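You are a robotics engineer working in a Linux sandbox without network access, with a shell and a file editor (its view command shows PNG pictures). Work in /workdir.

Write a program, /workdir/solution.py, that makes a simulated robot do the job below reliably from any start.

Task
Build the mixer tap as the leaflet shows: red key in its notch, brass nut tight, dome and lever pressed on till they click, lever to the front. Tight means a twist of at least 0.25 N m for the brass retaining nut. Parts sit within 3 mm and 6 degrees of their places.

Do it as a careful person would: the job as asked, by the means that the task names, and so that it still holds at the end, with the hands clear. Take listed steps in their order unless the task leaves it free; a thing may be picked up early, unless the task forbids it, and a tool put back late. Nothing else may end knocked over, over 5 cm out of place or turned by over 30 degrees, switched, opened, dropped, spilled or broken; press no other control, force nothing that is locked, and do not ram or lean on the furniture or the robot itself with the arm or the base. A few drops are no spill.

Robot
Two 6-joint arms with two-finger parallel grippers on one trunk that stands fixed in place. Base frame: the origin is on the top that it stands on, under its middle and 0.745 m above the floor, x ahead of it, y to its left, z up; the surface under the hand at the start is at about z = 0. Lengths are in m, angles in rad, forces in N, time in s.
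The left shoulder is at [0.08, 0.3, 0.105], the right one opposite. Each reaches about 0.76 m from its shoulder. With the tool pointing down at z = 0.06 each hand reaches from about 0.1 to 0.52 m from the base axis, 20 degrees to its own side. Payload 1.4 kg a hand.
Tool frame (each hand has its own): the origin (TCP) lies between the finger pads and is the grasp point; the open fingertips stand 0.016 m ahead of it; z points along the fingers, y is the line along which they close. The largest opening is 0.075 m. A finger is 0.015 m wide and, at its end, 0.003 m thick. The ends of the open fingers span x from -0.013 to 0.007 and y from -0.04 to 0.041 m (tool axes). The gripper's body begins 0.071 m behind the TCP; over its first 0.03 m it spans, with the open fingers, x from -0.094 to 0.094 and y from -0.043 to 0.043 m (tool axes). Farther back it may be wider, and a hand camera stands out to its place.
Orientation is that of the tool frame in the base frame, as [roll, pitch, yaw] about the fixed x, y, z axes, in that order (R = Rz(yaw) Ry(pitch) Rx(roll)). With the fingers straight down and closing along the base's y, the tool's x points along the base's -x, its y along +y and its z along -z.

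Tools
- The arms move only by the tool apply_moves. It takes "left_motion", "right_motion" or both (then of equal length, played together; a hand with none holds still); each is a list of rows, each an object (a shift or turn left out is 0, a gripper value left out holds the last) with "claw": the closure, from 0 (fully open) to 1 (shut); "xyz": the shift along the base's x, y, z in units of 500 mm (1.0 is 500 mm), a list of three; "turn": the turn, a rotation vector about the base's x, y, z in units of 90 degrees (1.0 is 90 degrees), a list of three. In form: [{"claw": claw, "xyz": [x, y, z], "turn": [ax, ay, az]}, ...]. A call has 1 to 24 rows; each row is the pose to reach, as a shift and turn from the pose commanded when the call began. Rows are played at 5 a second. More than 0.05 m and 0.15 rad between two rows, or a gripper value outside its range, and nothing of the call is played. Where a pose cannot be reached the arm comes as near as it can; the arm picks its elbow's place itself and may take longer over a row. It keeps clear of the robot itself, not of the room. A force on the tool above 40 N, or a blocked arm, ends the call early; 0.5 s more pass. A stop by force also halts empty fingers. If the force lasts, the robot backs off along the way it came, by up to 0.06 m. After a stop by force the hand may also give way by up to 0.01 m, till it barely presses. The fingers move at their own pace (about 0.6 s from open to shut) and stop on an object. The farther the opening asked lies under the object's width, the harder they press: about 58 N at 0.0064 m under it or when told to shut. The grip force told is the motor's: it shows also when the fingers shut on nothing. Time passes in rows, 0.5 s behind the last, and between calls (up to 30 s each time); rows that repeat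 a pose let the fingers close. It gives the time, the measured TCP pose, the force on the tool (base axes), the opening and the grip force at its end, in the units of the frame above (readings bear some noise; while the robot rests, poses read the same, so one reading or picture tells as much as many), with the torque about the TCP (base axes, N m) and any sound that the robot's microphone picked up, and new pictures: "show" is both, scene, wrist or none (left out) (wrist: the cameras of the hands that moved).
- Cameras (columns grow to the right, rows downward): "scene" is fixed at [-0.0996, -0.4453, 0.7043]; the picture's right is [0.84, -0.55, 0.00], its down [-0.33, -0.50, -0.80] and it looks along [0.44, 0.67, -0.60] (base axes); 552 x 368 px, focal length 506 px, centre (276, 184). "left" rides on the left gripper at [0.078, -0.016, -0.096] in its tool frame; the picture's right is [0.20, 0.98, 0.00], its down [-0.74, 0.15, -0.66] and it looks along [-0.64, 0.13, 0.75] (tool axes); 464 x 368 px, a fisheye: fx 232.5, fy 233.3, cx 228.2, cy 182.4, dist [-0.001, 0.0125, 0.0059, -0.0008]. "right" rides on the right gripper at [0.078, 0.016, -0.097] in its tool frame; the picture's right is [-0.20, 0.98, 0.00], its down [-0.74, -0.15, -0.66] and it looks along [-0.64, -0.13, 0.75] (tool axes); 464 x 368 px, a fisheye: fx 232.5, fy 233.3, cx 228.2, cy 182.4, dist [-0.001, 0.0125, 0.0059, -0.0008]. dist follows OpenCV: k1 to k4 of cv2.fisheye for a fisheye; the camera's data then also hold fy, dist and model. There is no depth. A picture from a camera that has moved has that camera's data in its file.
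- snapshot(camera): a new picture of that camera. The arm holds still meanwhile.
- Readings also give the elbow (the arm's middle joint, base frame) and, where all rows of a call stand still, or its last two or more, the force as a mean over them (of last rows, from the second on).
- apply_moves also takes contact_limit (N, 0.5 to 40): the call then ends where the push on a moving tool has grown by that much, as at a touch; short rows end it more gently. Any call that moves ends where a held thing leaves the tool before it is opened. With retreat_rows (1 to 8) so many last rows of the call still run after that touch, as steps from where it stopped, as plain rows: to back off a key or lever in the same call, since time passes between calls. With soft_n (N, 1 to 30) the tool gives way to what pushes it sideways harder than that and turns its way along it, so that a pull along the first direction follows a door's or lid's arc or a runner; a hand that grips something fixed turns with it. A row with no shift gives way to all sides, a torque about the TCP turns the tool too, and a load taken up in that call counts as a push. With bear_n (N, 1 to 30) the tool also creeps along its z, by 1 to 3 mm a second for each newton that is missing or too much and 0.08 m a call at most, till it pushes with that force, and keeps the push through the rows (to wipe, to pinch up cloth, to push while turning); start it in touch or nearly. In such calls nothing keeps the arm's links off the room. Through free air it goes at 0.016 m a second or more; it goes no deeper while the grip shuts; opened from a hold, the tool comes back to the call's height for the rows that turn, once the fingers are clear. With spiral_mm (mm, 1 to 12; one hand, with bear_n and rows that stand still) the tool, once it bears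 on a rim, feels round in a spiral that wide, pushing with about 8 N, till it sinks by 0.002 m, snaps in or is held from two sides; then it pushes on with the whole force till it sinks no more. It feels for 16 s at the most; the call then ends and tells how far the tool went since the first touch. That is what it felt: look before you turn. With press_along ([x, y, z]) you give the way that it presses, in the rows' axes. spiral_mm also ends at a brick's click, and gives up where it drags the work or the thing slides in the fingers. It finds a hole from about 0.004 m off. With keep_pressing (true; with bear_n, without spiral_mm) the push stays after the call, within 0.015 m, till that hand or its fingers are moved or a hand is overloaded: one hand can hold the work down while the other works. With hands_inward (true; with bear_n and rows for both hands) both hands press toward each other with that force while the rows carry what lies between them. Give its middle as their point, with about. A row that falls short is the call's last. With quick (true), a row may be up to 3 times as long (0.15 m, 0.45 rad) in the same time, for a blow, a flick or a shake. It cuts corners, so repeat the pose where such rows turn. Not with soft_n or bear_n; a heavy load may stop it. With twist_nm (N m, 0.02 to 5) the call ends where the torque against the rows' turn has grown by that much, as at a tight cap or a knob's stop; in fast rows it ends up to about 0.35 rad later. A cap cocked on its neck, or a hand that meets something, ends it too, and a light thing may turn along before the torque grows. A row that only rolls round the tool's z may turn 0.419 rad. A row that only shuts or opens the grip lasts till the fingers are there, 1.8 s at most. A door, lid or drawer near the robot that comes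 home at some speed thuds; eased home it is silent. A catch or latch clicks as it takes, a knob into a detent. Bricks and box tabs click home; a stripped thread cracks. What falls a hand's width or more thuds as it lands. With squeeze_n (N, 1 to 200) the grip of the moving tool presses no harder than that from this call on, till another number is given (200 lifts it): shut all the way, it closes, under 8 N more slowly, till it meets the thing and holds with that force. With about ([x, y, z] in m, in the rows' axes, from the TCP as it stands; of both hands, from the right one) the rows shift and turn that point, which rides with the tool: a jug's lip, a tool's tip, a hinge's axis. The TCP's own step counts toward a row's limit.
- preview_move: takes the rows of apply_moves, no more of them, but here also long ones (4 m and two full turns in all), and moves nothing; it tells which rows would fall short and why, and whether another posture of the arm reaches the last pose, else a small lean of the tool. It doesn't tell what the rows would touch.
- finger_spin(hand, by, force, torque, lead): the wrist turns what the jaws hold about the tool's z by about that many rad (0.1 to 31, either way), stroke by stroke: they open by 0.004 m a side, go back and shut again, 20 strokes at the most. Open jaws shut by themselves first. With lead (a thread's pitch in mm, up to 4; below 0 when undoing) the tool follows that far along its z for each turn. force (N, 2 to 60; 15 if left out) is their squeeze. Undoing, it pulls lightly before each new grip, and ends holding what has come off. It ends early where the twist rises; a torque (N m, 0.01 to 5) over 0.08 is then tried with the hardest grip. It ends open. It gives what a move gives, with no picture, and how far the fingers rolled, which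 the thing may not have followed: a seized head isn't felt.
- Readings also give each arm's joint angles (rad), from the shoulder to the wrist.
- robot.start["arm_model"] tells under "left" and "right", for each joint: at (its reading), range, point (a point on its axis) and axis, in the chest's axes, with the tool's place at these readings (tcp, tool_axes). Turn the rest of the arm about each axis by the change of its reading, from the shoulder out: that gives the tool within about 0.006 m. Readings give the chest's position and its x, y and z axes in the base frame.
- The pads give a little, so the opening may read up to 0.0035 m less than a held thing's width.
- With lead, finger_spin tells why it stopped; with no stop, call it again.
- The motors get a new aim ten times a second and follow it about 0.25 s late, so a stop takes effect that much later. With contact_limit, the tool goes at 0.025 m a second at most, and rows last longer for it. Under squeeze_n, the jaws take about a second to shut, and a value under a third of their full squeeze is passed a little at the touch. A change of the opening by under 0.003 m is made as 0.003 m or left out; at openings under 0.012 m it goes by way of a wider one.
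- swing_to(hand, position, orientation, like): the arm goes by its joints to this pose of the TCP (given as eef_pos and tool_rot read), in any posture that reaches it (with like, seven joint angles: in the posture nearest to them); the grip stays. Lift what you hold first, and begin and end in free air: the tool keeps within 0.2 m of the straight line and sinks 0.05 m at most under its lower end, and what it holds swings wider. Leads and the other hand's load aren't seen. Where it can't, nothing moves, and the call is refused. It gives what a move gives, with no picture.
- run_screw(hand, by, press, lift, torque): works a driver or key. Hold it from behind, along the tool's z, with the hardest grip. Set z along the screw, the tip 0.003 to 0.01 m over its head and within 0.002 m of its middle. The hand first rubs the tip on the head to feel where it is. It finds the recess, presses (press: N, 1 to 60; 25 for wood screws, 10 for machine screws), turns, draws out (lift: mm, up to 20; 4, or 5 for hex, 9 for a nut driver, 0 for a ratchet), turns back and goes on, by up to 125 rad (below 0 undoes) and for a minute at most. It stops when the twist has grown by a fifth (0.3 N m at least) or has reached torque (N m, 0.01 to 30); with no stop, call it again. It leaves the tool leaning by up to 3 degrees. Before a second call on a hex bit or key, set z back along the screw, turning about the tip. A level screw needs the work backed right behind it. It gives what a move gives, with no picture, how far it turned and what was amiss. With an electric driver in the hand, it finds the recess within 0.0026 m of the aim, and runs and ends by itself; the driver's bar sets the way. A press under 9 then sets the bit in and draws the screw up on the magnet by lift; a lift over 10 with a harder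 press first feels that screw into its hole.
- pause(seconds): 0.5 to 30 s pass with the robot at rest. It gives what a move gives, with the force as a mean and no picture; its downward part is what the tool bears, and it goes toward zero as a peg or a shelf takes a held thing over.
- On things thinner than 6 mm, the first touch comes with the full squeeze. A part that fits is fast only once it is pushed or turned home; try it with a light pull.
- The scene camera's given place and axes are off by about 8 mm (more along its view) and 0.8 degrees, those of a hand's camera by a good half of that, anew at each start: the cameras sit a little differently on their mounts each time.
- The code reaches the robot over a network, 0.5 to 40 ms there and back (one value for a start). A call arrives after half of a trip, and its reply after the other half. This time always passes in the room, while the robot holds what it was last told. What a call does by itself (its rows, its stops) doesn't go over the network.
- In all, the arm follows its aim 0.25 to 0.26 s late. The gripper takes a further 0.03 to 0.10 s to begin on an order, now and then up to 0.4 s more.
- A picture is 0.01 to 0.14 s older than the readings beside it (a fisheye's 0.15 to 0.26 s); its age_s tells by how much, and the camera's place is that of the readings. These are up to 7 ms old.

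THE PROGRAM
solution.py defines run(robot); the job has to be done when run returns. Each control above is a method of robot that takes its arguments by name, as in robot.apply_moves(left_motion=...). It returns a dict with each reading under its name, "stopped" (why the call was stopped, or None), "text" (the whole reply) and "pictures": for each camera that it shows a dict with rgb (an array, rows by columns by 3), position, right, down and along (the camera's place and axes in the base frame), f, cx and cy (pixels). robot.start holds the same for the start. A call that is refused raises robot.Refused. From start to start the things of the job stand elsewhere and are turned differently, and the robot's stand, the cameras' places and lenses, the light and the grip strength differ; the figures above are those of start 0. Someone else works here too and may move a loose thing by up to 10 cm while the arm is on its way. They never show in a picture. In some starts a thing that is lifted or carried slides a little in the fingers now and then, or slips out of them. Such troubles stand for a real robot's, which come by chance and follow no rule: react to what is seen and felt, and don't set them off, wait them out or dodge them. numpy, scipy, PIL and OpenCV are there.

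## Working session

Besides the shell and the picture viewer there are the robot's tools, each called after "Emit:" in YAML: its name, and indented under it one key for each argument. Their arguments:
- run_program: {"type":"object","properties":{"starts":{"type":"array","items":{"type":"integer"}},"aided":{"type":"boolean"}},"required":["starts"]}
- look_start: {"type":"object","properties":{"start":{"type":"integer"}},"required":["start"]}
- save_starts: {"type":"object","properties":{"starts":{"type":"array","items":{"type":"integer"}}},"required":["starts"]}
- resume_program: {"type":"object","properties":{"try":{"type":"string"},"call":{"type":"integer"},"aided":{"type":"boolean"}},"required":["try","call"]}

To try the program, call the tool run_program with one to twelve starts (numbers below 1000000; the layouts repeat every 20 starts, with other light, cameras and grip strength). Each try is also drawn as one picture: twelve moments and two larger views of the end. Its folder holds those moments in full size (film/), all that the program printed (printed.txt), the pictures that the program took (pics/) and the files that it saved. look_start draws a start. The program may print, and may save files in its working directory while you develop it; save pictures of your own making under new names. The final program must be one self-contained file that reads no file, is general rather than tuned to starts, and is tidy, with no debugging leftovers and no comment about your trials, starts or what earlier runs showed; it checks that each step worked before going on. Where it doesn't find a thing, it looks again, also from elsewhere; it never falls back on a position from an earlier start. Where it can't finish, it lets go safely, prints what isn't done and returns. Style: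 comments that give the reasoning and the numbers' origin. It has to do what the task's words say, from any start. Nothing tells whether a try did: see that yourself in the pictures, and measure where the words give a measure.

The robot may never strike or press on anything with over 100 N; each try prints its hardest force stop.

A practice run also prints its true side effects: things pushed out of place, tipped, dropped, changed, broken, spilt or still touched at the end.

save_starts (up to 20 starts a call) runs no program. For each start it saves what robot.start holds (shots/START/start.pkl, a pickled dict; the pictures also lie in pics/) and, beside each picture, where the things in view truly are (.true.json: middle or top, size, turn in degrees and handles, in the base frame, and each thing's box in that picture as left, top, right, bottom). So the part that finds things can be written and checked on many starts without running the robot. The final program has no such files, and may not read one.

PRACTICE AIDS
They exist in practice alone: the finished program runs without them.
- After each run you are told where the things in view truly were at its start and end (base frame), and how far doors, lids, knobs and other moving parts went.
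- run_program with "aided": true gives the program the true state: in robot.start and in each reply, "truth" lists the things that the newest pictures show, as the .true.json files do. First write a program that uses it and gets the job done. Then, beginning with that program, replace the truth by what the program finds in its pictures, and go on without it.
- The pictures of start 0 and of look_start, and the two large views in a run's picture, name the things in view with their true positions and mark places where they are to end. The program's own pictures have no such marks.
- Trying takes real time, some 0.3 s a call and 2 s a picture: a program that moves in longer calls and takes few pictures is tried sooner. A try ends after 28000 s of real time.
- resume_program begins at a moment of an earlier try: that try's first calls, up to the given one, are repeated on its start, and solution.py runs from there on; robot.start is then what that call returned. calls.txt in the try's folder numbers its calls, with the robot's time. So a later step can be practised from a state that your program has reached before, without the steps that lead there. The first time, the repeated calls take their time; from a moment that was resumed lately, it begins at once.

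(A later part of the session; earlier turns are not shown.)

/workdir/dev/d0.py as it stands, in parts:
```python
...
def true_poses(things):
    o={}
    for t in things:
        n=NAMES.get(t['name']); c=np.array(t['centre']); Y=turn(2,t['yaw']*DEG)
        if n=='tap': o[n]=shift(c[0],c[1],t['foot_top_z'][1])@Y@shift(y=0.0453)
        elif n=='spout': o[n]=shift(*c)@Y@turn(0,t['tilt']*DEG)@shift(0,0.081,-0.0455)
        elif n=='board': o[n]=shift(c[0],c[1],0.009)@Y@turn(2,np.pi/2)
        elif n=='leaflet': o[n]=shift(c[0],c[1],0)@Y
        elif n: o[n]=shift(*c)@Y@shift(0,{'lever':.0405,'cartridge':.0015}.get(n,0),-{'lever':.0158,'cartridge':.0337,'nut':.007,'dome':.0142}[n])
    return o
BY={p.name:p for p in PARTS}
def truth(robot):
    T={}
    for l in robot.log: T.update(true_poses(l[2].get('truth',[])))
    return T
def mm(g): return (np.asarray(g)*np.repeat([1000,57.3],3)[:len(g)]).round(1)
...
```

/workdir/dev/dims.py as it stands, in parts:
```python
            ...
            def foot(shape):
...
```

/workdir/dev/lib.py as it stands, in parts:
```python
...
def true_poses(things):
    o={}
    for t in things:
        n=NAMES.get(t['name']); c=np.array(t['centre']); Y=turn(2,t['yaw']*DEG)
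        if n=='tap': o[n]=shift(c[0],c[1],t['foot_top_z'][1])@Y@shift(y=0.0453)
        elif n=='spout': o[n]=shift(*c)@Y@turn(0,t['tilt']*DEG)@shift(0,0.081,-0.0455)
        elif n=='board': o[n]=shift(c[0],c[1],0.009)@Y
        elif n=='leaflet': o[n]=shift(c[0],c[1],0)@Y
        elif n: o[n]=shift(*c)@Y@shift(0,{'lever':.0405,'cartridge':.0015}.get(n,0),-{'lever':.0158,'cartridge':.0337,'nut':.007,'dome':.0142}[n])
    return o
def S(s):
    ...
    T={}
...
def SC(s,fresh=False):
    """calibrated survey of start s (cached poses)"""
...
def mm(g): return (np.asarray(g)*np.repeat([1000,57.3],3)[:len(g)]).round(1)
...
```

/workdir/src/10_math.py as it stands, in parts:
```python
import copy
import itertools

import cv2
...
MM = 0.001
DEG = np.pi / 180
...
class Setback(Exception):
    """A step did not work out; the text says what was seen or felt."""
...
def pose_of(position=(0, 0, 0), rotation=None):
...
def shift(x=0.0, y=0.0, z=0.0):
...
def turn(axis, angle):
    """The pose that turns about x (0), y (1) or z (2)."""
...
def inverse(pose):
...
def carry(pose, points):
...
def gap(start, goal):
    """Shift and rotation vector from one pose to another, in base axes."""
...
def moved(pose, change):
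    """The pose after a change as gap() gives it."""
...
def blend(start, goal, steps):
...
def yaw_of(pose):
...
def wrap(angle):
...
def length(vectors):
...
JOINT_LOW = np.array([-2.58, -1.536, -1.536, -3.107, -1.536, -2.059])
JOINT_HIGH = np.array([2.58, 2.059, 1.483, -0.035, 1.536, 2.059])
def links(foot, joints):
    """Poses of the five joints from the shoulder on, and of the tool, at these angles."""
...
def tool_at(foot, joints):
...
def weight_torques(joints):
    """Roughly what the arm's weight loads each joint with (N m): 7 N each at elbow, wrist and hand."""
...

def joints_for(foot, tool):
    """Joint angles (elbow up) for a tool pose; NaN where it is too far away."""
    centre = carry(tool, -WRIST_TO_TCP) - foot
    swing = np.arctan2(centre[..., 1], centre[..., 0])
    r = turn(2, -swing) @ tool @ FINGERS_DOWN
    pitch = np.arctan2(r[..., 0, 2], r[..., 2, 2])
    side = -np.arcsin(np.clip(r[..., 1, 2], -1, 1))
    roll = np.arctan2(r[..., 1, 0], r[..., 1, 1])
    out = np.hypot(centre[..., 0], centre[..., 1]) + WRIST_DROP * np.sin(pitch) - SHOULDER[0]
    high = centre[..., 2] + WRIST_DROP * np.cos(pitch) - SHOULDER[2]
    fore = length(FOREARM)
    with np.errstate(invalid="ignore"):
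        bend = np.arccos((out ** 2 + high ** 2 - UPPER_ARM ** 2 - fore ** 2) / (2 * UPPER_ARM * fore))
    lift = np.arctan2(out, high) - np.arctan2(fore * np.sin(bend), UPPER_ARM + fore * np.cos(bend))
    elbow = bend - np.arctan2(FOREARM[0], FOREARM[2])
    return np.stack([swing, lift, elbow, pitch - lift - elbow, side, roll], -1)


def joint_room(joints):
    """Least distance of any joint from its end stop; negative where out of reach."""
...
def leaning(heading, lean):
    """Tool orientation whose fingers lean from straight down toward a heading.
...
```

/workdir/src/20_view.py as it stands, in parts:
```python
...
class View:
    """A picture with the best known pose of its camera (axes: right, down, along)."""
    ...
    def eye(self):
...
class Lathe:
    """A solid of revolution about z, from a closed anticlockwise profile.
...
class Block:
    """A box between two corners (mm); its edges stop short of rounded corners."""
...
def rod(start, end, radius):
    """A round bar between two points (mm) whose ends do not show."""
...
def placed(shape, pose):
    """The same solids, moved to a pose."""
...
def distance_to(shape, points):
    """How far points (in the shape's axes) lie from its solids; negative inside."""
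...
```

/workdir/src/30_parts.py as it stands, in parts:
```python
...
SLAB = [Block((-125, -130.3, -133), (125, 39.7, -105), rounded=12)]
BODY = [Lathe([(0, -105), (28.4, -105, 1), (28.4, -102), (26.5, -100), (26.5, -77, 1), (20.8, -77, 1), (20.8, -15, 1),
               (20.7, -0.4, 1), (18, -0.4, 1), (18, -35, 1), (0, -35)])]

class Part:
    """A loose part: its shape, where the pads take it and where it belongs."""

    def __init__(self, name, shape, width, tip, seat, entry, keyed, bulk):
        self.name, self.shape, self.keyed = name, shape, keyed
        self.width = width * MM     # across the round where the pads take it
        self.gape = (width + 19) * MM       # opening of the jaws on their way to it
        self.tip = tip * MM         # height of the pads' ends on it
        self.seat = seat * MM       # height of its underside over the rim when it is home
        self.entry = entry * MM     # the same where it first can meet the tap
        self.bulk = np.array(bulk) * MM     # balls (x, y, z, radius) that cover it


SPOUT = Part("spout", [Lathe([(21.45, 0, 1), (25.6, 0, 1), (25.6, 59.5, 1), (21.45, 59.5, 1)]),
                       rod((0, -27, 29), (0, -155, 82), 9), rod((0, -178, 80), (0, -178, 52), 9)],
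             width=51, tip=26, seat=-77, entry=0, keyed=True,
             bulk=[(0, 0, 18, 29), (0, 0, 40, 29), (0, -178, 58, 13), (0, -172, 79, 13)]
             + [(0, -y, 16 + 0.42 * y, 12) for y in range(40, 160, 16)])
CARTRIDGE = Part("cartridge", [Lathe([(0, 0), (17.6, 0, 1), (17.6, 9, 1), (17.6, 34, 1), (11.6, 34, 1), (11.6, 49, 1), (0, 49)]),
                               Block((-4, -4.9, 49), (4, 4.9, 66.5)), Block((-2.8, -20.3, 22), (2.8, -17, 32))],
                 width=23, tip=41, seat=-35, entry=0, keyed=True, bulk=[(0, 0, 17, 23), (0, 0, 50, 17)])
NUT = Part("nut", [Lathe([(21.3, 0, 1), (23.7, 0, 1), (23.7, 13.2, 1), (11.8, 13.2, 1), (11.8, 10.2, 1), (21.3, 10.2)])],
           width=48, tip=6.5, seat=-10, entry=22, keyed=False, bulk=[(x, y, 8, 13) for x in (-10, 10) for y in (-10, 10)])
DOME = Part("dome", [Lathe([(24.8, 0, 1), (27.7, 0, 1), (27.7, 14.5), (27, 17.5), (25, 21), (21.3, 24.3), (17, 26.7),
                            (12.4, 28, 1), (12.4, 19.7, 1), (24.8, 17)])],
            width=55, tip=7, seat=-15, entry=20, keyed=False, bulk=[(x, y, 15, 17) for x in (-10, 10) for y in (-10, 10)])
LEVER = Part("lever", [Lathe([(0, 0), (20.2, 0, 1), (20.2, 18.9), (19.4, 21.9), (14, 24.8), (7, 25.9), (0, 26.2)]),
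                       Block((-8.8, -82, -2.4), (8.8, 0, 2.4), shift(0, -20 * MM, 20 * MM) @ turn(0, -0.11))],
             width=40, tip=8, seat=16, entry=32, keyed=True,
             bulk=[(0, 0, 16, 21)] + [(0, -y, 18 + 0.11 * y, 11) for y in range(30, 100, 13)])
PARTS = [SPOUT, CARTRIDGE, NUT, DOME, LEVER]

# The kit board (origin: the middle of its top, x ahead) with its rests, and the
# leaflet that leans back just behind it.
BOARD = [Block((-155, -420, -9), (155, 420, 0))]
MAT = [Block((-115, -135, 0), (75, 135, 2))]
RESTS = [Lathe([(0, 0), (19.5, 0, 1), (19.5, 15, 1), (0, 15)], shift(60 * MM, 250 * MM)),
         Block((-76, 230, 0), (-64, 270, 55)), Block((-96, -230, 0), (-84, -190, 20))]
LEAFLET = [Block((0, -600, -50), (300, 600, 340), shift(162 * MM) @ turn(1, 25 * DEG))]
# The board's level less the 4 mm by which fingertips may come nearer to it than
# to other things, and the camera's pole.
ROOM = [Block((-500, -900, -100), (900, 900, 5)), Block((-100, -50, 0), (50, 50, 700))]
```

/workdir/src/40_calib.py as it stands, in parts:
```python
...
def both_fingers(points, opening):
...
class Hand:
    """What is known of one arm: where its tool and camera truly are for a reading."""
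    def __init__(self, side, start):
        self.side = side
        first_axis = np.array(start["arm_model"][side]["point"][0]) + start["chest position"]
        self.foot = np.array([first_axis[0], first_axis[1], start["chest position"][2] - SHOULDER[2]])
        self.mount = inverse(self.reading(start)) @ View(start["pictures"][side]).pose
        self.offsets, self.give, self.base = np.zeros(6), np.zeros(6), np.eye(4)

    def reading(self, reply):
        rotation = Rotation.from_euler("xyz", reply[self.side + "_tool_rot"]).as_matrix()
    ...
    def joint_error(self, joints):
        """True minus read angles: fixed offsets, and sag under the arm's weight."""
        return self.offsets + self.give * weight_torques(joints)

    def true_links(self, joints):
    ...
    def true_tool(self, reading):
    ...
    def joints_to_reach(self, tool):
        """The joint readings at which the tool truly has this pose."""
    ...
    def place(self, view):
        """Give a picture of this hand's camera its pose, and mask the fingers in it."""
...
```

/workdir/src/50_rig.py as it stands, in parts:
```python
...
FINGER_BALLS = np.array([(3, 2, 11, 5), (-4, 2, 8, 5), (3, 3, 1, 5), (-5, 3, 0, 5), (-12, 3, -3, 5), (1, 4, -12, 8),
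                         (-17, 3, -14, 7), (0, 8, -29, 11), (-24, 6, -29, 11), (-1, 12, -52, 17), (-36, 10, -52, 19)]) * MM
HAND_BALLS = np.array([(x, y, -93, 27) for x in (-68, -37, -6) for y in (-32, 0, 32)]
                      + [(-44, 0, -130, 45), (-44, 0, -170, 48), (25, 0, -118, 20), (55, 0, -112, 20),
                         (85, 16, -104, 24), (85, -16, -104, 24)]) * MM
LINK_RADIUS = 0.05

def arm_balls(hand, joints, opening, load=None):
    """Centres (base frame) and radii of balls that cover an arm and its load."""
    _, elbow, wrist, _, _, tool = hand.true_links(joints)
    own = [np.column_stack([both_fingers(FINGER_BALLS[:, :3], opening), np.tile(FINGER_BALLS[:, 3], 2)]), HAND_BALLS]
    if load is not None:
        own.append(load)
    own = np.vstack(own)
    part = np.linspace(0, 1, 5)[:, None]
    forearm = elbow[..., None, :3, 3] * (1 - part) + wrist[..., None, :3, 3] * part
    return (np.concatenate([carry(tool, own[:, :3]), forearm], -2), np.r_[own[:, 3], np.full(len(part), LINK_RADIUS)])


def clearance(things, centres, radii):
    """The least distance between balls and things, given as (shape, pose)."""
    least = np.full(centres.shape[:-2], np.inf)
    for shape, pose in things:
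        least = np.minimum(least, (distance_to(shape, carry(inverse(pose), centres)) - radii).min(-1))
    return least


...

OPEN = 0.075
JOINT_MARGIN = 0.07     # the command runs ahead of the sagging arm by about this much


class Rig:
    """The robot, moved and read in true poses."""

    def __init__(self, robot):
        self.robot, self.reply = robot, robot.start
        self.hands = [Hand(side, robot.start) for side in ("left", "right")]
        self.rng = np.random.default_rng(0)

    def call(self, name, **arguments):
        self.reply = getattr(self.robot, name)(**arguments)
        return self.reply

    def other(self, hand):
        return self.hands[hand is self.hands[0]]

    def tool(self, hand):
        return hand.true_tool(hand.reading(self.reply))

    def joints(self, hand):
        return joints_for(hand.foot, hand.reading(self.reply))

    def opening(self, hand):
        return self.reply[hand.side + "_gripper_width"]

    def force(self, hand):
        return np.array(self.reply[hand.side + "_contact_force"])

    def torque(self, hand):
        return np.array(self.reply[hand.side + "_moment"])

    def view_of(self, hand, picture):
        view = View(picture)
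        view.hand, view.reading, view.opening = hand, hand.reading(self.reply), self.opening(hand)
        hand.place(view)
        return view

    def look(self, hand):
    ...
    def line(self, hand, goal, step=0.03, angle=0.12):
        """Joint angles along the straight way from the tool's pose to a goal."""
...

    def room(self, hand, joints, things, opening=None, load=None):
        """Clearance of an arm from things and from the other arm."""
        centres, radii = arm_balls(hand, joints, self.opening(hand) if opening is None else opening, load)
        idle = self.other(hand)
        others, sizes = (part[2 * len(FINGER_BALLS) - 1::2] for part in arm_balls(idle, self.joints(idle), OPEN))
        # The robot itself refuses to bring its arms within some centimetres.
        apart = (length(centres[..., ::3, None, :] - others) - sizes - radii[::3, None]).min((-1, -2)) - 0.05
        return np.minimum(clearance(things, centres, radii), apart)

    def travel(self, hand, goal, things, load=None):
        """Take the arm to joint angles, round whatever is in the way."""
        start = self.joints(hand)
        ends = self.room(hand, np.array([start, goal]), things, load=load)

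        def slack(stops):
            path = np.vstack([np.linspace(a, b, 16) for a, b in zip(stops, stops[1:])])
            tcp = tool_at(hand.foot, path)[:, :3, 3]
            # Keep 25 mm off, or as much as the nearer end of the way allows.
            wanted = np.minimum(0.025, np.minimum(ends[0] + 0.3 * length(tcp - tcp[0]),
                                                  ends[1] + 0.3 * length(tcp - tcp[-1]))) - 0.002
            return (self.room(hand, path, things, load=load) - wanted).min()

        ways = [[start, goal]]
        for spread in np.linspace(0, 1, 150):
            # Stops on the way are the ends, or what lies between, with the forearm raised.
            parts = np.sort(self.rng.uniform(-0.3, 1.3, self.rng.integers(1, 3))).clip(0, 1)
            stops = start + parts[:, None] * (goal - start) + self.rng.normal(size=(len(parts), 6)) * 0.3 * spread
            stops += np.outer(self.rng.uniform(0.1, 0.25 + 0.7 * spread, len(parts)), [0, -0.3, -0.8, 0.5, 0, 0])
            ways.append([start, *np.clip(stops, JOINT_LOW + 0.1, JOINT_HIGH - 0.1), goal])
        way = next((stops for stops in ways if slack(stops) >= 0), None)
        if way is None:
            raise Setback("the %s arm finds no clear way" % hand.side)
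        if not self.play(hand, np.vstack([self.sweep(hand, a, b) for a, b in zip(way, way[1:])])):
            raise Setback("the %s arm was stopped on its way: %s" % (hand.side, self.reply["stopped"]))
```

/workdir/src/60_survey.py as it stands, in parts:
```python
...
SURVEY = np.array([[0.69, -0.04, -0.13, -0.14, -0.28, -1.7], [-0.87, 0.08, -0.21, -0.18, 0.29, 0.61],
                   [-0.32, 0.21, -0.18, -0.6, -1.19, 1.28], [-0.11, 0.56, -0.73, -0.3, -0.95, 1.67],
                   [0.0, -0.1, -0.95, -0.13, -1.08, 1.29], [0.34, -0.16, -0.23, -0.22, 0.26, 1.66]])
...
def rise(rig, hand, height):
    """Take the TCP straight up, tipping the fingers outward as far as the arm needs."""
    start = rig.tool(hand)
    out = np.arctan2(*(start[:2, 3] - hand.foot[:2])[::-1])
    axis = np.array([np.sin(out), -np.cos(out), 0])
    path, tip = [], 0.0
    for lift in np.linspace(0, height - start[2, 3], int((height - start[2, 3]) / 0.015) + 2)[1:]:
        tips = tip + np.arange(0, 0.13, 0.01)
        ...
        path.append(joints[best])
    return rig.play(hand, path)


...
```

View /workdir/viz/a.png

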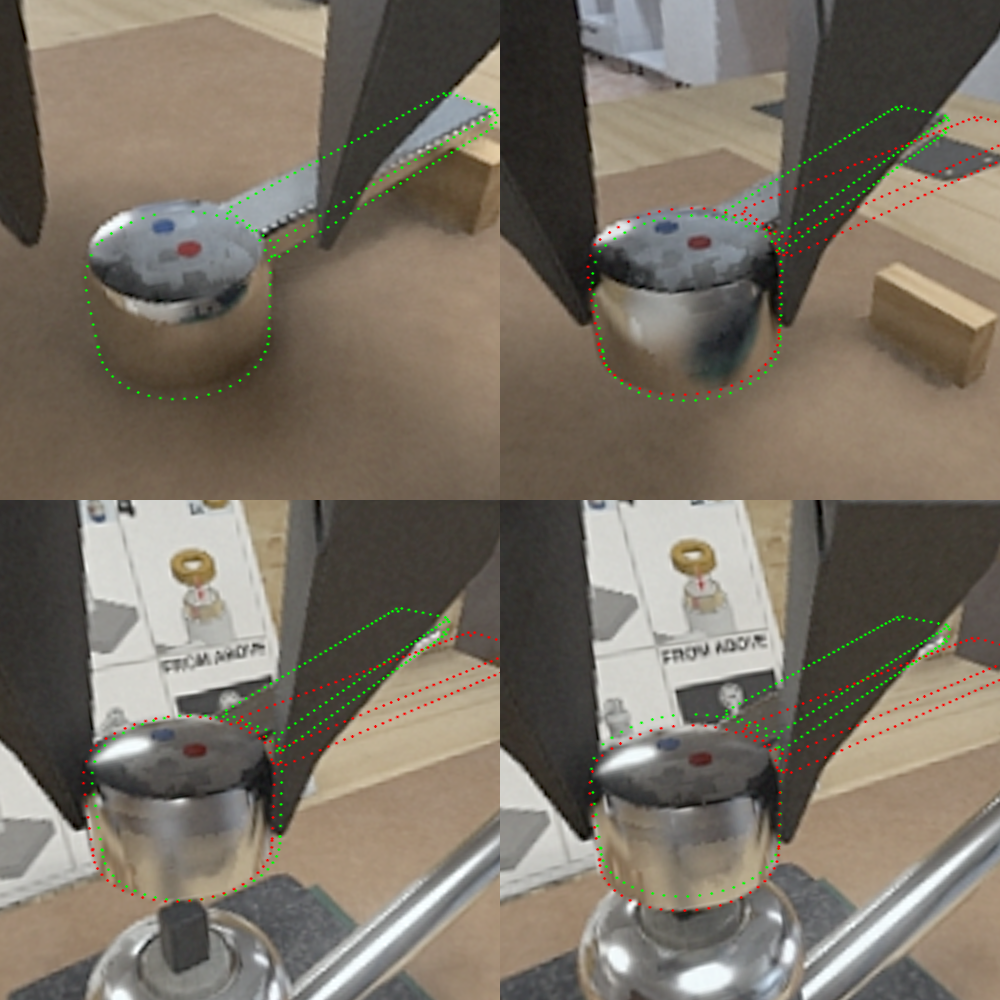

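```bash
cd /workdir
python3 - <<'E'
import re
p='src/30_parts.py'; s=open(p).read()
a=s.index('class Part:'); b=s.index('PARTS = ')
s=s[:a]+'''class Part:
    """A loose part: its shape, where the pads take it and how it goes onto the tap.

    width       across the place where the pads take it
    tip         height of the pads' ends on it
    entry       height of its underside over the rim where it first can meet the tap
    snug        the same where it is past every edge that it could hang on
    seat        the same where it is home
    push        the most force (N) that it is pressed with
    bulk        balls (x, y, z, radius) that cover it
    limb        the solids that stick out of it and that the fingers must miss
    crown       opening and height at which fingertips can press on it from above
    """

    def __init__(self, name, shape, width, tip, entry, snug, seat, push, bulk, limb=(), crown=None):
        self.name, self.shape, self.limb, self.push = name, shape + list(limb), list(limb), push
        self.width, self.tip, self.entry, self.snug, self.seat = np.array([width, tip, entry, snug, seat]) * MM
        self.gape = self.width + 19 * MM        # opening of the jaws on their way to it
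        self.bulk = np.array(bulk) * MM
        self.crown = None if crown is None else np.array(crown) * MM
        self.keyed = len(self.shape) > 1


SPOUT = Part("spout", [Lathe([(21.45, 0, 1), (25.6, 0, 1), (25.6, 59.5, 1), (21.45, 59.5, 1)])],
             width=51, tip=26, entry=0, snug=-6, seat=-77, push=14,
             bulk=[(0, 0, 18, 29), (0, 0, 40, 29), (0, -178, 58, 13), (0, -172, 79, 13)]
             + [(0, -y, 16 + 0.42 * y, 12) for y in range(40, 160, 16)],
             limb=[rod((0, -27, 29), (0, -155, 82), 9), rod((0, -178, 80), (0, -178, 52), 9)])
# Taken by the flats of its stem, so that the jaws themselves set the key's direction.
CARTRIDGE = Part("cartridge", [Lathe([(0, 0), (17.6, 0, 1), (17.6, 9, 1), (17.6, 34, 1), (11.6, 34, 1), (11.6, 49, 1), (0, 49)]),
                               Block((-4, -4.9, 49), (4, 4.9, 66.5)), Block((-2.8, -20.3, 22), (2.8, -17, 32))],
                 width=9, tip=52, entry=0, snug=-6, seat=-35, push=30, bulk=[(0, 0, 17, 23), (0, 0, 50, 17)])
NUT = Part("nut", [Lathe([(21.3, 0, 1), (23.7, 0, 1), (23.7, 13.2, 1), (11.8, 13.2, 1), (11.8, 10.2, 1), (21.3, 10.2)])],
           width=48, tip=5.5, entry=22, snug=-1, seat=-10, push=6,
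           bulk=[(x, y, 8, 13) for x in (-10, 10) for y in (-10, 10)])
DOME = Part("dome", [Lathe([(24.8, 0, 1), (27.7, 0, 1), (27.7, 14.5), (27, 17.5), (25, 21), (21.3, 24.3), (17, 26.7),
                            (12.4, 28, 1), (12.4, 19.7, 1), (24.8, 17)])],
            width=55, tip=7, entry=14, snug=-8.5, seat=-15, push=22, crown=(28, 27.5),
            bulk=[(x, y, 15, 17) for x in (-10, 10) for y in (-10, 10)])
LEVER = Part("lever", [Lathe([(0, 0), (20.2, 0, 1), (20.2, 18.9), (19.4, 21.9), (14, 24.8), (7, 25.9), (0, 26.2)])],
             width=40, tip=9, entry=32, snug=27, seat=16, push=22, crown=(12, 26),
             bulk=[(0, 0, 16, 21)] + [(0, -y, 18 + 0.11 * y, 11) for y in range(30, 100, 13)],
             limb=[Block((-8.8, -82, -2.4), (8.8, 0, 2.4), shift(0, -20 * MM, 20 * MM) @ turn(0, -0.11))])
'''+s[b:]
open(p,'w').write(s)

p='src/10_math.py'; s=open(p).read()
s=s.replace('''def joints_for(foot, tool):''','''def jacobian(joints, point):
    """Shift of a point (from the foot) and turn of the tool for each joint's turn."""
    frames = (np.eye(4),) + links(np.zeros(3), joints)
    axes = np.array([frame[:3, axis] for frame, axis in zip(frames, (2, 1, 1, 1, 0, 2))])
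    return np.hstack([np.cross(axes, point - np.array(frames)[:6, :3, 3]), axes]).T


def joints_for(foot, tool):''')
open(p,'w').write(s)

p='src/40_calib.py'; s=open(p).read()
s=s.replace('''        self.offsets, self.give, self.base = np.zeros(6), np.zeros(6), np.eye(4)
''','''        self.offsets, self.give, self.base = np.zeros(6), np.zeros(6), np.eye(4)
        self.effort = np.zeros(6)       # joint torques with which it presses on something
''')
s=s.replace('''"""True minus read angles: fixed offsets, and sag under the arm's weight."""
        return self.offsets + self.give * weight_torques(joints)''','''"""True minus read angles: fixed offsets, and flex under the arm's weight and effort."""
        return self.offsets + self.give * (weight_torques(joints) - self.effort)''')
open(p,'w').write(s)
E
cat > /tmp/t.py <<'E'
exec(open('/workdir/dev/lib.py').read())
q=np.array([.3,.2,.1,-.5,.4,.8]); T=tool_at(np.zeros(3),q)
J=np.column_stack([gap(T,tool_at(np.zeros(3),q+1e-6*e))/1e-6 for e in np.eye(6)])
print(np.abs(J-jacobian(q,T[:3,3])).max())
hands,views,T,_=SC(2); h=hands['left']
for j in SURVEY:
    c,r=arm_balls(h,j,OPEN); print(tool_at(h.foot,j)[:3,3],(c[:,2]-r).min().round(3))
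E
OMP_NUM_THREADS=1 python3 /tmp/t.py
```

```text
1.5801218936073447e-07
[0.3104 0.5013 0.2371] 0.199
[0.2813 0.0741 0.2195] 0.191
[0.3514 0.0243 0.3278] 0.257
[0.4963 0.0901 0.311 ] 0.264
[0.2254 0.1334 0.5551] 0.313
[0.3672 0.409  0.3151] 0.264
```

```bash
cd /workdir && python3 -c "
import pickle
l=pickle.load(open('runs/020_start2/log.pkl','rb'))
print([k for k in l[54][2] if not k.startswith(('left','right'))], {k:v for k,v in l[54][2].items() if 'snap' in str(v) and k!='text'})
l=pickle.load(open('runs/012_start2/log.pkl','rb'))
for i in (39,40,41,42): print(l[i][2]['left_eef_pos'],l[i][2]['left_gripper_width'],[ (t['centre'],t['tilt']) for t in l[i][2]['truth'] if 'spout' in t['name']], len(l[i][1].get('left_motion',[])))
"
python3 - <<'E'
p='/workdir/src/50_rig.py'; s=open(p).read()
a=s.index('OPEN = 0.075'); b=s.index('    def room(')
s=s[:a]+'''OPEN = 0.075
JOINT_MARGIN = 0.07     # the command runs ahead of the sagging arm by about this much
STIFFNESS = np.array([80.0, 80, 80, 10, 10, 10])    # N m per rad that a joint lags, felt on a fixed thing


class Rig:
    """The robot, moved and read in true poses."""

    def __init__(self, robot):
        self.robot, self.reply = robot, robot.start
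        self.hands = [Hand(side, robot.start) for side in ("left", "right")]
        self.rng = np.random.default_rng(0)
        self.lead = np.zeros(6)     # how far the command has run ahead of the joints since they last were free
        self.sounds = ""

    def move(self, hand, rows, **options):
        """Play rows. False if the twist limit ended them; any other stop is a setback."""
        try:
            self.reply = self.robot.apply_moves(**{hand.side + "_motion": rows}, **options)
        except self.robot.Refused as refusal:
            raise Setback("a move was refused: %s" % refusal)
        self.sounds += "".join(line for line in self.reply["text"].splitlines() if line.startswith("heard"))
        stop = self.reply["stopped"]
        if stop:
            self.lead, hand.effort = np.zeros(6), np.zeros(6)
            if "torque" not in stop:
                raise Setback(stop)
        return not stop

    def other(self, hand):
        return self.hands[hand is self.hands[0]]

    def tool(self, hand):
        return hand.true_tool(hand.reading(self.reply))

    def joints(self, hand):
        return joints_for(hand.foot, hand.reading(self.reply))

    def opening(self, hand):
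        return self.reply[hand.side + "_gripper_width"]

    def force(self, hand):
        return np.array(self.reply[hand.side + "_contact_force"])

    def torque(self, hand):
        return np.array(self.reply[hand.side + "_moment"])

    def view_of(self, hand, picture):
        view = View(picture)
        view.hand, view.reading, view.opening = hand, hand.reading(self.reply), self.opening(hand)
        hand.place(view)
        return view

    def look(self, hand):
        """A picture, after rows that stand still: it is a quarter second older than its reading."""
        self.move(hand, [{}] * 2, show="wrist")
        return self.view_of(hand, self.reply["pictures"][hand.side])

    def jaws(self, hand, opening, squeeze=200):
        self.move(hand, [{"claw": float(np.clip(1 - opening / OPEN, 0, 1))}] * 2, squeeze_n=squeeze)
        return self.opening(hand)

    def play(self, hand, path, **options):
        """Run through joint angles, one set a row.

        Rows count from the last command, and these are reckoned from the last
        reading: so whatever the arm lags behind its command is made up for.
        """
        poses = tool_at(hand.foot, np.asarray(path))
        origin = hand.reading(self.reply)
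        for first in range(0, len(poses), 24):
            batch = poses[first:first + 24]
            changes = [gap(origin, pose) for pose in batch]
            rows = [{"xyz": list(change[:3] / 0.5), "turn": list(change[3:] / (90 * DEG))} for change in changes]
            if not self.move(hand, rows, **options):
                return False
            origin = batch[-1]
        self.lead = self.lead + path[-1] - self.joints(hand)
        return True

    def follow(self, hand, tools, **options):
        """Run through tool poses, one a row."""
        path = hand.joints_to_reach(tools)
        if joint_room(path).min() < 0:
            raise Setback("the %s arm cannot reach along that way" % hand.side)
        return self.play(hand, path, **options)

    def glide(self, hand, goal, step=0.025):
        """Take the tool straight to a goal."""
        change = gap(self.tool(hand), goal)
        self.follow(hand, blend(self.tool(hand), goal, int(max(length(change[:3]) / step, length(change[3:]) / 0.12)) + 1))

    def settle(self, hand, goal, within=0.7 * MM):
        """Glide to a goal in free air and correct till friction has let the tool get there."""
        for share in (1, 1, 0.7, 0.7, 0.7):
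            change = gap(self.tool(hand), goal)
            if length(change[:3] * [1, 1, 0.5]) < within and length(change[3:]) < 0.6 * DEG:
                break
            self.glide(hand, moved(self.tool(hand), change * share))
        self.lead = np.zeros(6)

    def bear(self, hand, goal, point, force=(0, 0, 0), torque=(0, 0, 0)):
        """Step toward a goal while bearing on a point with a force and a torque.

        A command that merely lies beyond the work would tip the soft wrist and
        wedge the part. So each joint is led by just what its share of the load bends it.
        """
        joints = self.joints(hand)
        effort = jacobian(joints, point - hand.foot).T @ np.r_[force, torque]
        more, hand.effort = (effort - hand.effort) / STIFFNESS, effort
        aim = hand.joints_to_reach(goal) + more
        if not np.isfinite(aim).all():
            raise Setback("the %s arm cannot reach that far" % hand.side)
        aim = np.clip(aim + self.lead, JOINT_LOW + 0.04, JOINT_HIGH - 0.04) - self.lead
        self.play(hand, self.sweep(hand, joints, aim))

    def ease(self, hand):
        """Take the command back to where the arm is, so that it bears on nothing."""
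        joints, hand.effort = self.joints(hand), np.zeros(6)
        self.play(hand, self.sweep(hand, joints, joints - self.lead))
        self.lead = np.zeros(6)

    def sweep(self, hand, start, goal):
        """Joint angles from start to goal, in steps that are short enough for rows."""
        tools = tool_at(hand.foot, np.linspace(start, goal, 13))
        steps = np.array([gap(a, b) for a, b in zip(tools, tools[1:])])
        count = int(12 * max(length(steps[:, :3]).max() / 0.035, length(steps[:, 3:]).max() / 0.12)) + 1
        return np.linspace(start, goal, count + 1)[1:]

'''+s[b:]
s=s.replace('''        if not self.play(hand, np.vstack([self.sweep(hand, a, b) for a, b in zip(way, way[1:])])):
            raise Setback("the %s arm was stopped on its way: %s" % (hand.side, self.reply["stopped"]))
''','''        self.play(hand, np.vstack([self.sweep(hand, a, b) for a, b in zip(way, way[1:])]))
''')
open(p,'w').write(s)
p='/workdir/src/60_survey.py'; s=open(p).read()
s=s.replace("    return rig.play(hand, path)\n","    rig.play(hand, path)\n")
open(p,'w').write(s)
E
cat > src/70_plan.py <<'E'


# ---------------------------------------------------------------- what is where

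class Bench:
    """The poses of the board, the tap and the loose parts, and of the fitted parts on the tap."""

    def __init__(self):
        self.board = self.tap = None
        self.loose, self.fitted = {}, {}

    def tap_shape(self):
        return SLAB + BODY + [solid for part, seat in self.fitted.items() for solid in placed(part.shape, seat)]

    def things(self, but=None):
        return [(ROOM, np.eye(4)), (RESTS + LEAFLET, self.board), (self.tap_shape(), self.tap)] \
            + [(part.shape, pose) for part, pose in self.loose.items() if part is not but]

    def floor_at(self, points):
        """The height of the table, board, mat or slab under points (x, y)."""
        heights = np.zeros(np.shape(points)[:-1])
        for (block,), pose in ((BOARD, self.board), (MAT, self.board), (SLAB, self.tap)):
            own = (points - pose[:2, 3]) @ pose[:2, :2]
            inside = ((own > block.low[:2]) & (own < block.high[:2])).all(-1)
            heights[inside] = pose[2, 3] + block.high[2]
        return heights


# ---------------------------------------------------------------- choosing grasps

PAD_END = np.array([1, 0, 14]) * MM     # tool axes; the middle of a pad's end
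COMPASS = np.arange(0, 360, 7.5) * DEG
HEADINGS, LEANS = (grid.ravel() for grid in np.meshgrid(COMPASS, np.arange(8, 45, 4) * DEG))
LIFT = 0.05         # the hand comes straight down on a loose part from this height
HOVER = 0.025       # and brings a part to this height over its entry


def fingers_at(height, heading, lean):
    """Tool poses with the pads' ends at a height on the z axis."""
    return shift(z=height) @ leaning(heading, lean) @ shift(*-PAD_END)


def grasps(part):
    """Tool poses in the part's axes."""
    return fingers_at(part.tip, HEADINGS, LEANS)


def load_of(part, held):
    """The balls that cover a part, for its pose in the tool's axes."""
    return np.column_stack([carry(held, part.bulk[:, :3]), part.bulk[:, 3]])


def tightness(room):
    return np.where(room > 2 * MM, (5 * MM / np.maximum(room, MM)) ** 3, np.inf)


@functools.lru_cache(None)
def own_costs(part):
    """The cost of each grasp wherever the part is."""
    # At a lean of about 16 degrees the wrist is right over the part, and the pads' ends are level.
    costs = ((LEANS - 16 * DEG) / (16 * DEG)) ** 2
    if part is CARTRIDGE:
        costs[np.abs(np.sin(2 * HEADINGS)) > 0.01] = np.inf
    if part.limb:
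        for opening in (part.width, (part.width + part.gape) / 2, part.gape):
            balls = hand_balls(opening)
            tools = shift(z=np.linspace(0, LIFT, 6))[:, None] @ grasps(part)
            room = (distance_to(part.limb, carry(tools, balls[:, :3])) - balls[:, 3]).min((0, -1))
            costs += tightness(room) / 3
    return costs


def strain(hand, *tools):
    """How awkward it is to reach all of these tool poses; infinite out of reach."""
    joints = joints_for(hand.foot, inverse(hand.base) @ np.array(tools)) - hand.offsets
    room = joint_room(joints).min(0)
    # The farther out the arm is stretched, the less is known of its sag.
    reach = length(tools[0][..., :2, 3] - hand.foot[:2])
    cost = (0.12 / np.maximum(room, 0.01)) ** 2 + (np.maximum(reach - 0.3, 0) / 0.15) ** 2 + (joints[0, ..., 4] / 0.6) ** 2
    return np.where(room > JOINT_MARGIN, cost, np.inf)


def reach_costs(hand, pose, tools, lift, opening, things):
    """The cost of coming down along a pose's z to tool poses that are given in its axes."""
    tools = pose @ shift(z=np.linspace(0, lift, 4))[:, None] @ tools
    costs = strain(hand, tools[0], tools[-1])
    within = np.isfinite(costs)
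    if within.any():
        costs[within] += tightness(clearance(things, *arm_balls(hand, hand.joints_to_reach(tools[:, within]), opening)).min(0))
    return costs


def part_room(part, poses, things):
    return clearance(things, carry(poses, part.bulk[:, :3]), part.bulk[:, 3])


def fitting_costs(hand, bench, part):
    """For each grasp, the cost of putting the part on the tap, and the part's yaw there."""
    things = bench.things(part)
    costs = reach_costs(hand, bench.tap @ shift(z=part.seat), grasps(part), part.entry - part.seat + HOVER, part.gape, things)
    if part is SPOUT:
        # It can go on askew and be swivelled afterward, if its way to the front is free.
        yaws = wrap(COMPASS)
        ways = bench.tap @ shift(z=part.seat) @ turn(2, np.linspace(0, yaws, 20))
        extra = 1.5 * (yaws != 0) + np.abs(yaws) + tightness(part_room(part, ways, things[:2]).min(0) / 4)
        extra[0] = 0
    else:
        extra = np.where((COMPASS == 0) | (not part.keyed), 0, np.inf)
    table = np.array([np.roll(costs.reshape(-1, len(COMPASS)), -k, 1).ravel() + more for k, more in enumerate(extra)])
    return table.min(0), wrap(COMPASS[table.argmin(0)])


def spare_places(bench, part):
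    """Poses on level ground, clear of all else, at which a part can wait."""
    spots = np.stack(np.meshgrid(np.arange(0.16, 0.45, 0.03), np.arange(-0.36, 0.37, 0.03)), -1).reshape(-1, 2)
    ring = carry(turn(2, COMPASS[::4]), (0.04, 0, 0))[:, :2]
    floors = bench.floor_at(spots[:, None] + ring)
    spots = np.column_stack([spots, floors[:, 0]])[np.ptp(floors, axis=1) == 0]
    poses = (pose_of(spots)[:, None] @ turn(2, COMPASS[::4] if part.keyed else [0.0])).reshape(-1, 4, 4)
    # Lifted a little, so that only what stands beside it counts.
    return poses[part_room(part, shift(z=0.03) @ poses, bench.things(part)) > 0.012]


Move = collections.namedtuple("Move", "cost hand grasp yaw place")


def plan(hands, bench, part, detour):
    """The best next move of a loose part: onto the tap at a yaw, or to a place on its way.

    A stop on the way lets the other hand take over, or the same hand take it
    from another side. It costs detour more, for each pick is a risk.
    """
    things, tools, own = bench.things(part), grasps(part), own_costs(part)
    picks = [own + reach_costs(hand, bench.loose[part], tools, LIFT, part.gape, things) for hand in hands]
    fits = [fitting_costs(hand, bench, part) for hand in hands]
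    best = Move(np.inf, None, None, None, None)
    for hand, pick, (fit, yaws) in zip(hands, picks, fits):
        k = np.argmin(pick + fit)
        if pick[k] + fit[k] < best.cost:
            best = Move(pick[k] + fit[k], hand, tools[k], yaws[k], None)
    onward = [own + fit for fit, _ in fits]
    if part is not SPOUT and best.cost > detour + np.min(picks) + np.min(onward):
        places = spare_places(bench, part)

        def cheapest(before, costs_at):
            """Per hand: its grasps that are worth trying, and their costs with those at the place."""
            for hand, costs in zip(hands, before):
                some = np.argsort(costs)[:min(40, np.isfinite(costs).sum())]
                if len(some):
                    yield hand, some, costs[some] + costs_at(hand, tools[some])

        # Reach alone bounds a place's cost from below; clearance is checked for the best only.
        bounds = detour + sum(np.min([np.full(len(places), np.inf)] + [costs.min(1) for _, _, costs in cheapest(
            before, lambda hand, some: strain(hand, places[:, None] @ some))], 0) for before in (picks, onward))
        for index in np.argsort(bounds)[:40]:
            if bounds[index] >= best.cost - 0.3:
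                break
            first, second = (list(cheapest(before, lambda hand, some: reach_costs(
                hand, places[index], some, LIFT, part.gape, things))) for before in (picks, onward))
            for hand, some, costs in first:
                total = detour + costs.min() + min(entry[2].min() for entry in second)
                if total < best.cost:
                    best = Move(total, hand, tools[some[costs.argmin()]], None, places[index])
    if best.hand is None:
        raise Setback("no hand can bring the %s to the tap" % part.name)
    return best
E
python3 - <<'E'
p='/workdir/src/50_rig.py'; s=open(p).read()
a=s.index('def arm_balls'); b=s.index('def clearance')
s=s[:a]+'''def hand_balls(opening):
    fingers = np.column_stack([both_fingers(FINGER_BALLS[:, :3], opening), np.tile(FINGER_BALLS[:, 3], 2)])
    return np.vstack([fingers, HAND_BALLS])


def arm_balls(hand, joints, opening, load=None):
    """Centres (base frame) and radii of balls that cover an arm and its load."""
    _, elbow, wrist, _, _, tool = hand.true_links(joints)
    own = hand_balls(opening) if load is None else np.vstack([hand_balls(opening), load])
    part = np.linspace(0, 1, 5)[:, None]
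    forearm = elbow[..., None, :3, 3] * (1 - part) + wrist[..., None, :3, 3] * part
    return (np.concatenate([carry(tool, own[:, :3]), forearm], -2), np.r_[own[:, 3], np.full(len(part), LINK_RADIUS)])


'''+s[b:]
open(p,'w').write(s)
p='/workdir/src/10_math.py'; s=open(p).read()
s=s.replace("import copy\nimport itertools\n","import collections\nimport copy\nimport functools\nimport itertools\n")
open(p,'w').write(s)
p='/workdir/dev/lib.py'; s=open(p).read()
s=s.replace("elif n=='board': o[n]=shift(c[0],c[1],0.009)@Y\n","elif n=='board': o[n]=shift(c[0],c[1],0.009)@Y@turn(2,np.pi/2)\n")
s+='''
BY={p.name:p for p in PARTS}
def bench_of(T):
    b=Bench(); b.board=T['board']; b.tap=T['tap']; b.loose={P:T[P.name] for P in PARTS}; return b
'''
open(p,'w').write(s)
E
mv src/80_steps.py /tmp/80_old.py
cat > /tmp/p.py <<'E'
exec(open('/workdir/dev/lib.py').read())
import sys
for s in range(int(sys.argv[1]),20,2):
    log,T=S(s); hd=pickle.load(open('/workdir/dev/cache/s%d.pkl'%s,'rb'))[0]
    hands=[Hand(k,log[0][2]) for k in('left','right')]
    for h in hands: h.__dict__.update(hd[h.side])
    b=bench_of(T); out='%2d tap %s %4.0f:'%(s,b.tap[:2,3].round(2),np.degrees(yaw_of(b.tap))); t0=time.time()
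    for P in PARTS:
        for k in range(3):
            try: m=plan(hands,b,P,4+4*k)
            except Setback as e: out+=' FAIL'; break
            lean=np.degrees(np.arccos(-m.grasp[2,2]))
            out+=' %s%s %.1f/%.0f'%(P.name[0] if k==0 else '>',m.hand.side[0].upper(),m.cost,lean)+(' y%.0f'%np.degrees(m.yaw) if P is SPOUT else '')
            if m.place is None: break
            b.loose[P]=m.place; out+='@%.0f'%(m.place[2,3]*1000)
        del b.loose[P]; b.fitted[P]=shift(z=P.seat); out+=' |'
    print(out,'%.0fs'%(time.time()-t0))
E
export OMP_NUM_THREADS=1; python3 /tmp/p.py 0 > /tmp/p0 2>&1 & python3 /tmp/p.py 1 >/tmp/p1 2>&1; wait; sort -n /tmp/p0 /tmp/p1
```

```text
['stopped', 'text', 'time_s', 'chest position', 'chest axes', 'heard', 'truth', 'pictures'] {'heard': 'snap'}
[0.3327, 0.4197, 0.0592] 0.0507 [([0.415, 0.421, 0.034], 19)] 2
[0.3328, 0.4191, 0.1045] 0.0515 [([0.412, 0.42, 0.034], 19)] 2
[0.3336, 0.42, 0.1062] 0.0 [([0.412, 0.42, 0.034], 19)] 2
[0.2713, 0.1226, 0.2193] 0.0 [([0.412, 0.42, 0.034], 19)] 19
 0 tap [0.38 0.27]  -67: sL 1.5/20 y0 | cL 2.2/28 | nL 4.2/28 | dL 2.4/20 | lL 1.9/24 | 1s
 1 tap [0.26 0.08]  145: sL 3.9/24 y-67 | cR 6.9/16@0 >R 1.7/28 | nR 2.1/24 | dR 1.6/24 | lR 7.0/12@9 >R 2.2/28 | 1s
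 2 tap [0.28 0.13]    2: sL 0.7/20 y0 | cL 5.0/32 | nR 3.4/32 | dR 3.0/32 | lR 7.1/12@9 >L 2.5/24 | 1s
 3 tap [0.36 0.11] -123: sL 2.8/24 y0 | cR 6.4/36 | nR 4.7/32 | dR 3.6/32 | lL 3.5/28 | 0s
 4 tap [ 0.25 -0.19]  127: sR 3.6/32 y0 | cR 5.8/12@9 >R 1.0/24 | nR 1.4/20 | dR 0.8/20 | lR 5.9/12@9 >R 1.3/24 | 1s
 5 tap [0.32 0.09]   -2: sL 1.2/24 y0 | cR 7.4/20@0 >L 2.2/32 | nR 3.4/32 | dR 2.6/28 | lR 7.3/20@39 >L 1.9/24 | 2s
 6 tap [0.37 0.14]  -45: sL 4.5/20 y60 | cR 6.6/16@0 >L 1.2/24 | nR 6.3/40 | dL 4.3/28 | lL 4.7/28 | 1s
 7 tap [0.36 0.13]    8: sL 0.9/20 y0 | cR 11.9/12@0 >L 2.0/28 | nR 5.3/36 | dL 2.9/20 | lR 13.4/44@9 >L 2.3/24 | 2s
 8 tap [0.39 0.21]  -15: sL 2.6/24 y0 | cL 3.3/28 | nL 4.0/24 | dL 2.3/20 | FAIL | 1s
 9 tap [0.23 0.17]  106: sL 1.1/24 y0 | cR 7.0/40 | nL 3.1/24 | dL 2.0/24 | lR 7.0/12@9 >L 2.0/28 | 1s
10 tap [ 0.32 -0.06]  166: sL 5.4/28 y-83 | cR 6.0/12@9 >R 1.4/28 | nR 1.4/20 | dR 0.8/20 | lR 1.1/24 | 1s
11 tap [0.41 0.17]  -90: sL 2.0/20 y0 | cR 10.8/32@0 >L 2.0/28 | nL 5.3/32 | dL 3.0/24 | lL 2.3/24 | 1s
12 tap [0.3  0.17]   55: sL 1.2/20 y0 | cR 8.5/24@0 >L 1.4/24 | nR 5.3/36 | dR 4.5/36 | FAIL | 2s
13 tap [0.38 0.1 ] -168: sL 1.7/16 y0 | cL 4.7/32 | nR 4.5/36 | dL 2.8/20 | lL 3.0/24 | 1s
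14 tap [0.29 0.12]   87: sL 0.7/20 y0 | cR 8.4/20@0 >L 2.2/28 | nR 3.4/32 | dR 2.8/28 | FAIL | 2s
15 tap [0.35 0.09] -167: sL 1.8/20 y0 | cL 3.5/32 | nR 3.5/32 | dL 2.7/24 | lL 2.8/24 | 1s
16 tap [0.33 0.19]  -90: sL 1.1/24 y0 | cL 2.8/28 | nL 3.0/24 | dL 2.1/24 | lL 1.6/24 | 1s
17 tap [ 0.29 -0.11]   91: sL 3.3/32 y0 | cR 4.0/32 | nR 0.9/20 | dR 0.7/20 | lR 5.7/12@9 >R 1.1/20 | 1s
18 tap [0.32 0.15]   15: sL 4.2/20 y-83 | cL 5.9/36 | nR 5.2/36 | dL 3.1/24 | FAIL | 1s
19 tap [0.32 0.15]   25: sL 3.9/20 y0 | cL 7.3/36 | nR 5.2/36 | dL 2.9/20 | lR 10.1/36@39 >L 1.5/16 | 2s
```

```bash
cd /workdir && cat >> dev/lib.py <<'E'
def HB(s):
    log,T=S(s); hd=pickle.load(open('/workdir/dev/cache/s%d.pkl'%s,'rb'))[0]
    hands=[Hand(k,log[0][2]) for k in('left','right')]
    for h in hands: h.__dict__.update(hd[h.side])
    return hands,bench_of(T)
E
cat > /tmp/p.py <<'E'
exec(open('/workdir/dev/lib.py').read())
def show(c): 
    c=c.reshape(-1,48); return ''.join('.' if not np.isfinite(v) else str(int(min(v,9))) for v in c.min(0))
print('own   ',show(own_costs(LEVER))); print('ownsp ',show(own_costs(SPOUT)))
for s in (8,12,14,18,7,19):
    hands,b=HB(s)
    for P in PARTS[:4]: del b.loose[P]; b.fitted[P]=shift(z=P.seat)
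    p=b.loose[LEVER]; print(s,p[:3,3],np.degrees(yaw_of(p)).round(),'in tap frame',mm((inverse(b.tap)@p)[:3,3]),'board',mm((inverse(b.board)@p)[:3,3]))
    for h in hands:
        t=p@grasps(LEVER)
        print(h.side[0],'strain',show(strain(h,t,shift(z=LIFT)@t)),' reach',show(reach_costs(h,p,grasps(LEVER),LIFT,LEVER.gape,b.things(LEVER))),'fit',show(fitting_costs(h,b,LEVER)[0]))
E
OMP_NUM_THREADS=1 python3 /tmp/p.py
```

```text
own    .......20000000002............3100000000013.....
ownsp  ......0000000000000..........200000000000002....
8 [0.3845 0.     0.0092] -90.0 in tap frame [  48.5 -201.1 -134.8] board [  -0.5 -210.     0.2]
l strain 1110000000001111111122.................222111111  reach ................................................ fit 000000012...............................21000000
r strain ....3221111111000000001111111223................  reach ....................3111112223.................. fit ................................................
12 [ 0.3782 -0.0811  0.0092] -83.0 in tap frame [-160.5 -206.7 -134.8] board [  10.2 -169.3    0.2]
l strain 111111111112223............................22221  reach 111111111222223............................52222 fit .............................3100000000000011...
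r strain .1000000000000000000000000000012................  reach .1100000000000000000000000000112................ fit 2222225.....................................3222
14 [ 0.3575 -0.142   0.0092] -90.0 in tap frame [-256.3  -85.3 -134.8] board [   0.5 -210.     0.2]
l strain 22222222222233..............................3332  reach 22222222222233...............................332 fit ........................2100000000000012........
r strain .0000000000000000000000000000001................  reach .0000000000000000000000000000001................ fit 1222..................................2211111111
18 [ 0.3845 -0.05    0.0092] -90.0 in tap frame [  11.7 -212.  -134.8] board [  -0.5 -210.     0.2]
l strain 11111111111111123...........................2221  reach ................................................ fit 013................................1100000000000
r strain ..1100000000000000000000000000111...............  reach ....................2111112223.................. fit .22222222223....................................
7 [ 0.3645 -0.0456  0.0092] -88.0 in tap frame [ -22.9 -176.  -134.8] board [   0.2 -209.7    0.2]
l strain 111111111111111123.......................3211111  reach .............6323............................... fit 0012...............................2110000000000
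r strain ..1000000000000000000000000000000...............  reach .............51000018........................... fit ..2222222222....................................
19 [ 0.3685 -0.0556  0.0092] -88.0 in tap frame [ -47.  -203.9 -134.8] board [   0.2 -209.7    0.2]
l strain 111111111111111112222.................2222111111  reach ..........4222222............................... fit 13..............................3100000000000000
r strain ..1000000000000000000000000000001...............  reach ..........4110000000000111122................... fit 22222222223....................................5
```

```bash
cd /workdir && cat > /tmp/p.py <<'E'
exec(open('/workdir/dev/lib.py').read())
for s in (12,14):
    hands,b=HB(s)
    for P in PARTS[:4]: del b.loose[P]; b.fitted[P]=shift(z=P.seat)
    part=LEVER; things, tools, own = b.things(part), grasps(part), own_costs(part)
    picks = [own + reach_costs(hand, b.loose[part], tools, LIFT, part.gape, things) for hand in hands]
    onward = [own+fitting_costs(hand, b, part)[0] for hand in hands]
    pl=spare_places(b,part); print(len(pl),len(np.unique(pl[:,:2,3],axis=0)))
    for c in picks+onward:
        k=np.argsort(c)[:40]; print(np.isfinite(c).sum(),np.unique(np.degrees(HEADINGS[k]).round()),np.unique(np.degrees(LEANS[k]).round()),c[k[[0,-1]]])
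    A=np.min([(c+strain(h,pl[:,None]@tools)).min(1) for h,c in zip(hands,picks)],0); B=np.min([(c+strain(h,pl[:,None]@tools)).min(1) for h,c in zip(hands,onward)],0)
    for i in np.argsort(A+B)[:6]:
        print(pl[i,:3,3],np.degrees(yaw_of(pl[i])).round(),A[i].round(1),B[i].round(1),[(c+reach_costs(h,pl[i],tools,LIFT,part.gape,things)).min().round(1) for h,c in zip(hands*2,picks+onward)])
E
OMP_NUM_THREADS=1 python3 /tmp/p.py | sed 's/np.float64//g'
```

```text
898 81
45 [ 60.  68.  75.  82.  90.  98. 105.] [16. 20. 24. 28. 32. 36. 40. 44.] [2.2553 6.3446]
80 [ 60.  68.  75.  82.  90.  98. 105. 112. 120.] [ 8. 12. 16. 20. 24. 28.] [0.5269 1.2006]
88 [240. 248. 255. 262. 270. 278. 285. 292. 300. 308.] [20. 24. 28. 32. 36.] [0.5861 1.8013]
0 [  0.   7.  15.  22.  30.  38.  45.  53.  60.  68.  75.  82.  90.  98. 105. 112. 120. 128. 135. 142. 150. 158. 165. 172. 180. 188. 195. 202. 210. 218. 225. 232. 240.
 248. 255. 262. 270. 278. 285. 292.] [8.] [inf inf]
[0.16 0.   0.  ] 0.0 0.6 0.6 [(inf), (inf), (inf), (inf)]
[ 0.16 -0.03  0.  ] 0.0 0.6 0.7 [(inf), (inf), (inf), (inf)]
[0.16 0.03 0.  ] 0.0 0.7 0.6 [(inf), (inf), (inf), (inf)]
[0.16 0.   0.  ] 30.0 0.7 0.6 [(inf), (inf), (inf), (inf)]
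[0.16 0.   0.  ] -30.0 0.6 0.8 [(inf), (inf), (inf), (inf)]
[ 0.16 -0.03  0.  ] -30.0 0.6 0.9 [(inf), (inf), (inf), (inf)]
941 86
25 [ 60.  68.  75.  82.  90.  98. 240. 248. 255. 262. 270. 278. 285. 300. 308. 315. 322. 330. 338. 345. 352.] [24. 28. 32. 36. 40. 44.] [3.2669    inf]
80 [ 60.  68.  75.  82.  90.  98. 105. 112. 120.] [ 8. 12. 16. 20. 24. 28.] [0.2559 0.9252]
59 [232. 240. 248. 255. 262. 270. 278. 285.] [20. 24. 28. 32. 36. 40.] [0.7012 2.9193]
14 [120. 128. 135. 142. 150. 158. 165. 180. 188. 195. 202. 210. 218. 225. 232. 240. 248. 255. 262. 270. 278. 285. 292. 300. 308. 315. 322. 330. 338. 345. 352.] [32. 36. 40. 44.] [3.6442    inf]
[0.16 0.   0.  ] 30.0 0.5 0.8 [(inf), (inf), (inf), (inf)]
[ 0.16 -0.03  0.  ] 30.0 0.4 0.8 [(inf), (inf), (inf), (inf)]
[0.16 0.   0.  ] 60.0 0.5 0.8 [(inf), (inf), (inf), (inf)]
[0.16 0.03 0.  ] 30.0 0.5 0.8 [(inf), (inf), (inf), (inf)]
[ 0.16 -0.03  0.  ] 60.0 0.5 0.8 [(inf), (inf), (inf), (inf)]
[0.16 0.   0.  ] 0.0 0.3 1.0 [(inf), (inf), (inf), (inf)]
```

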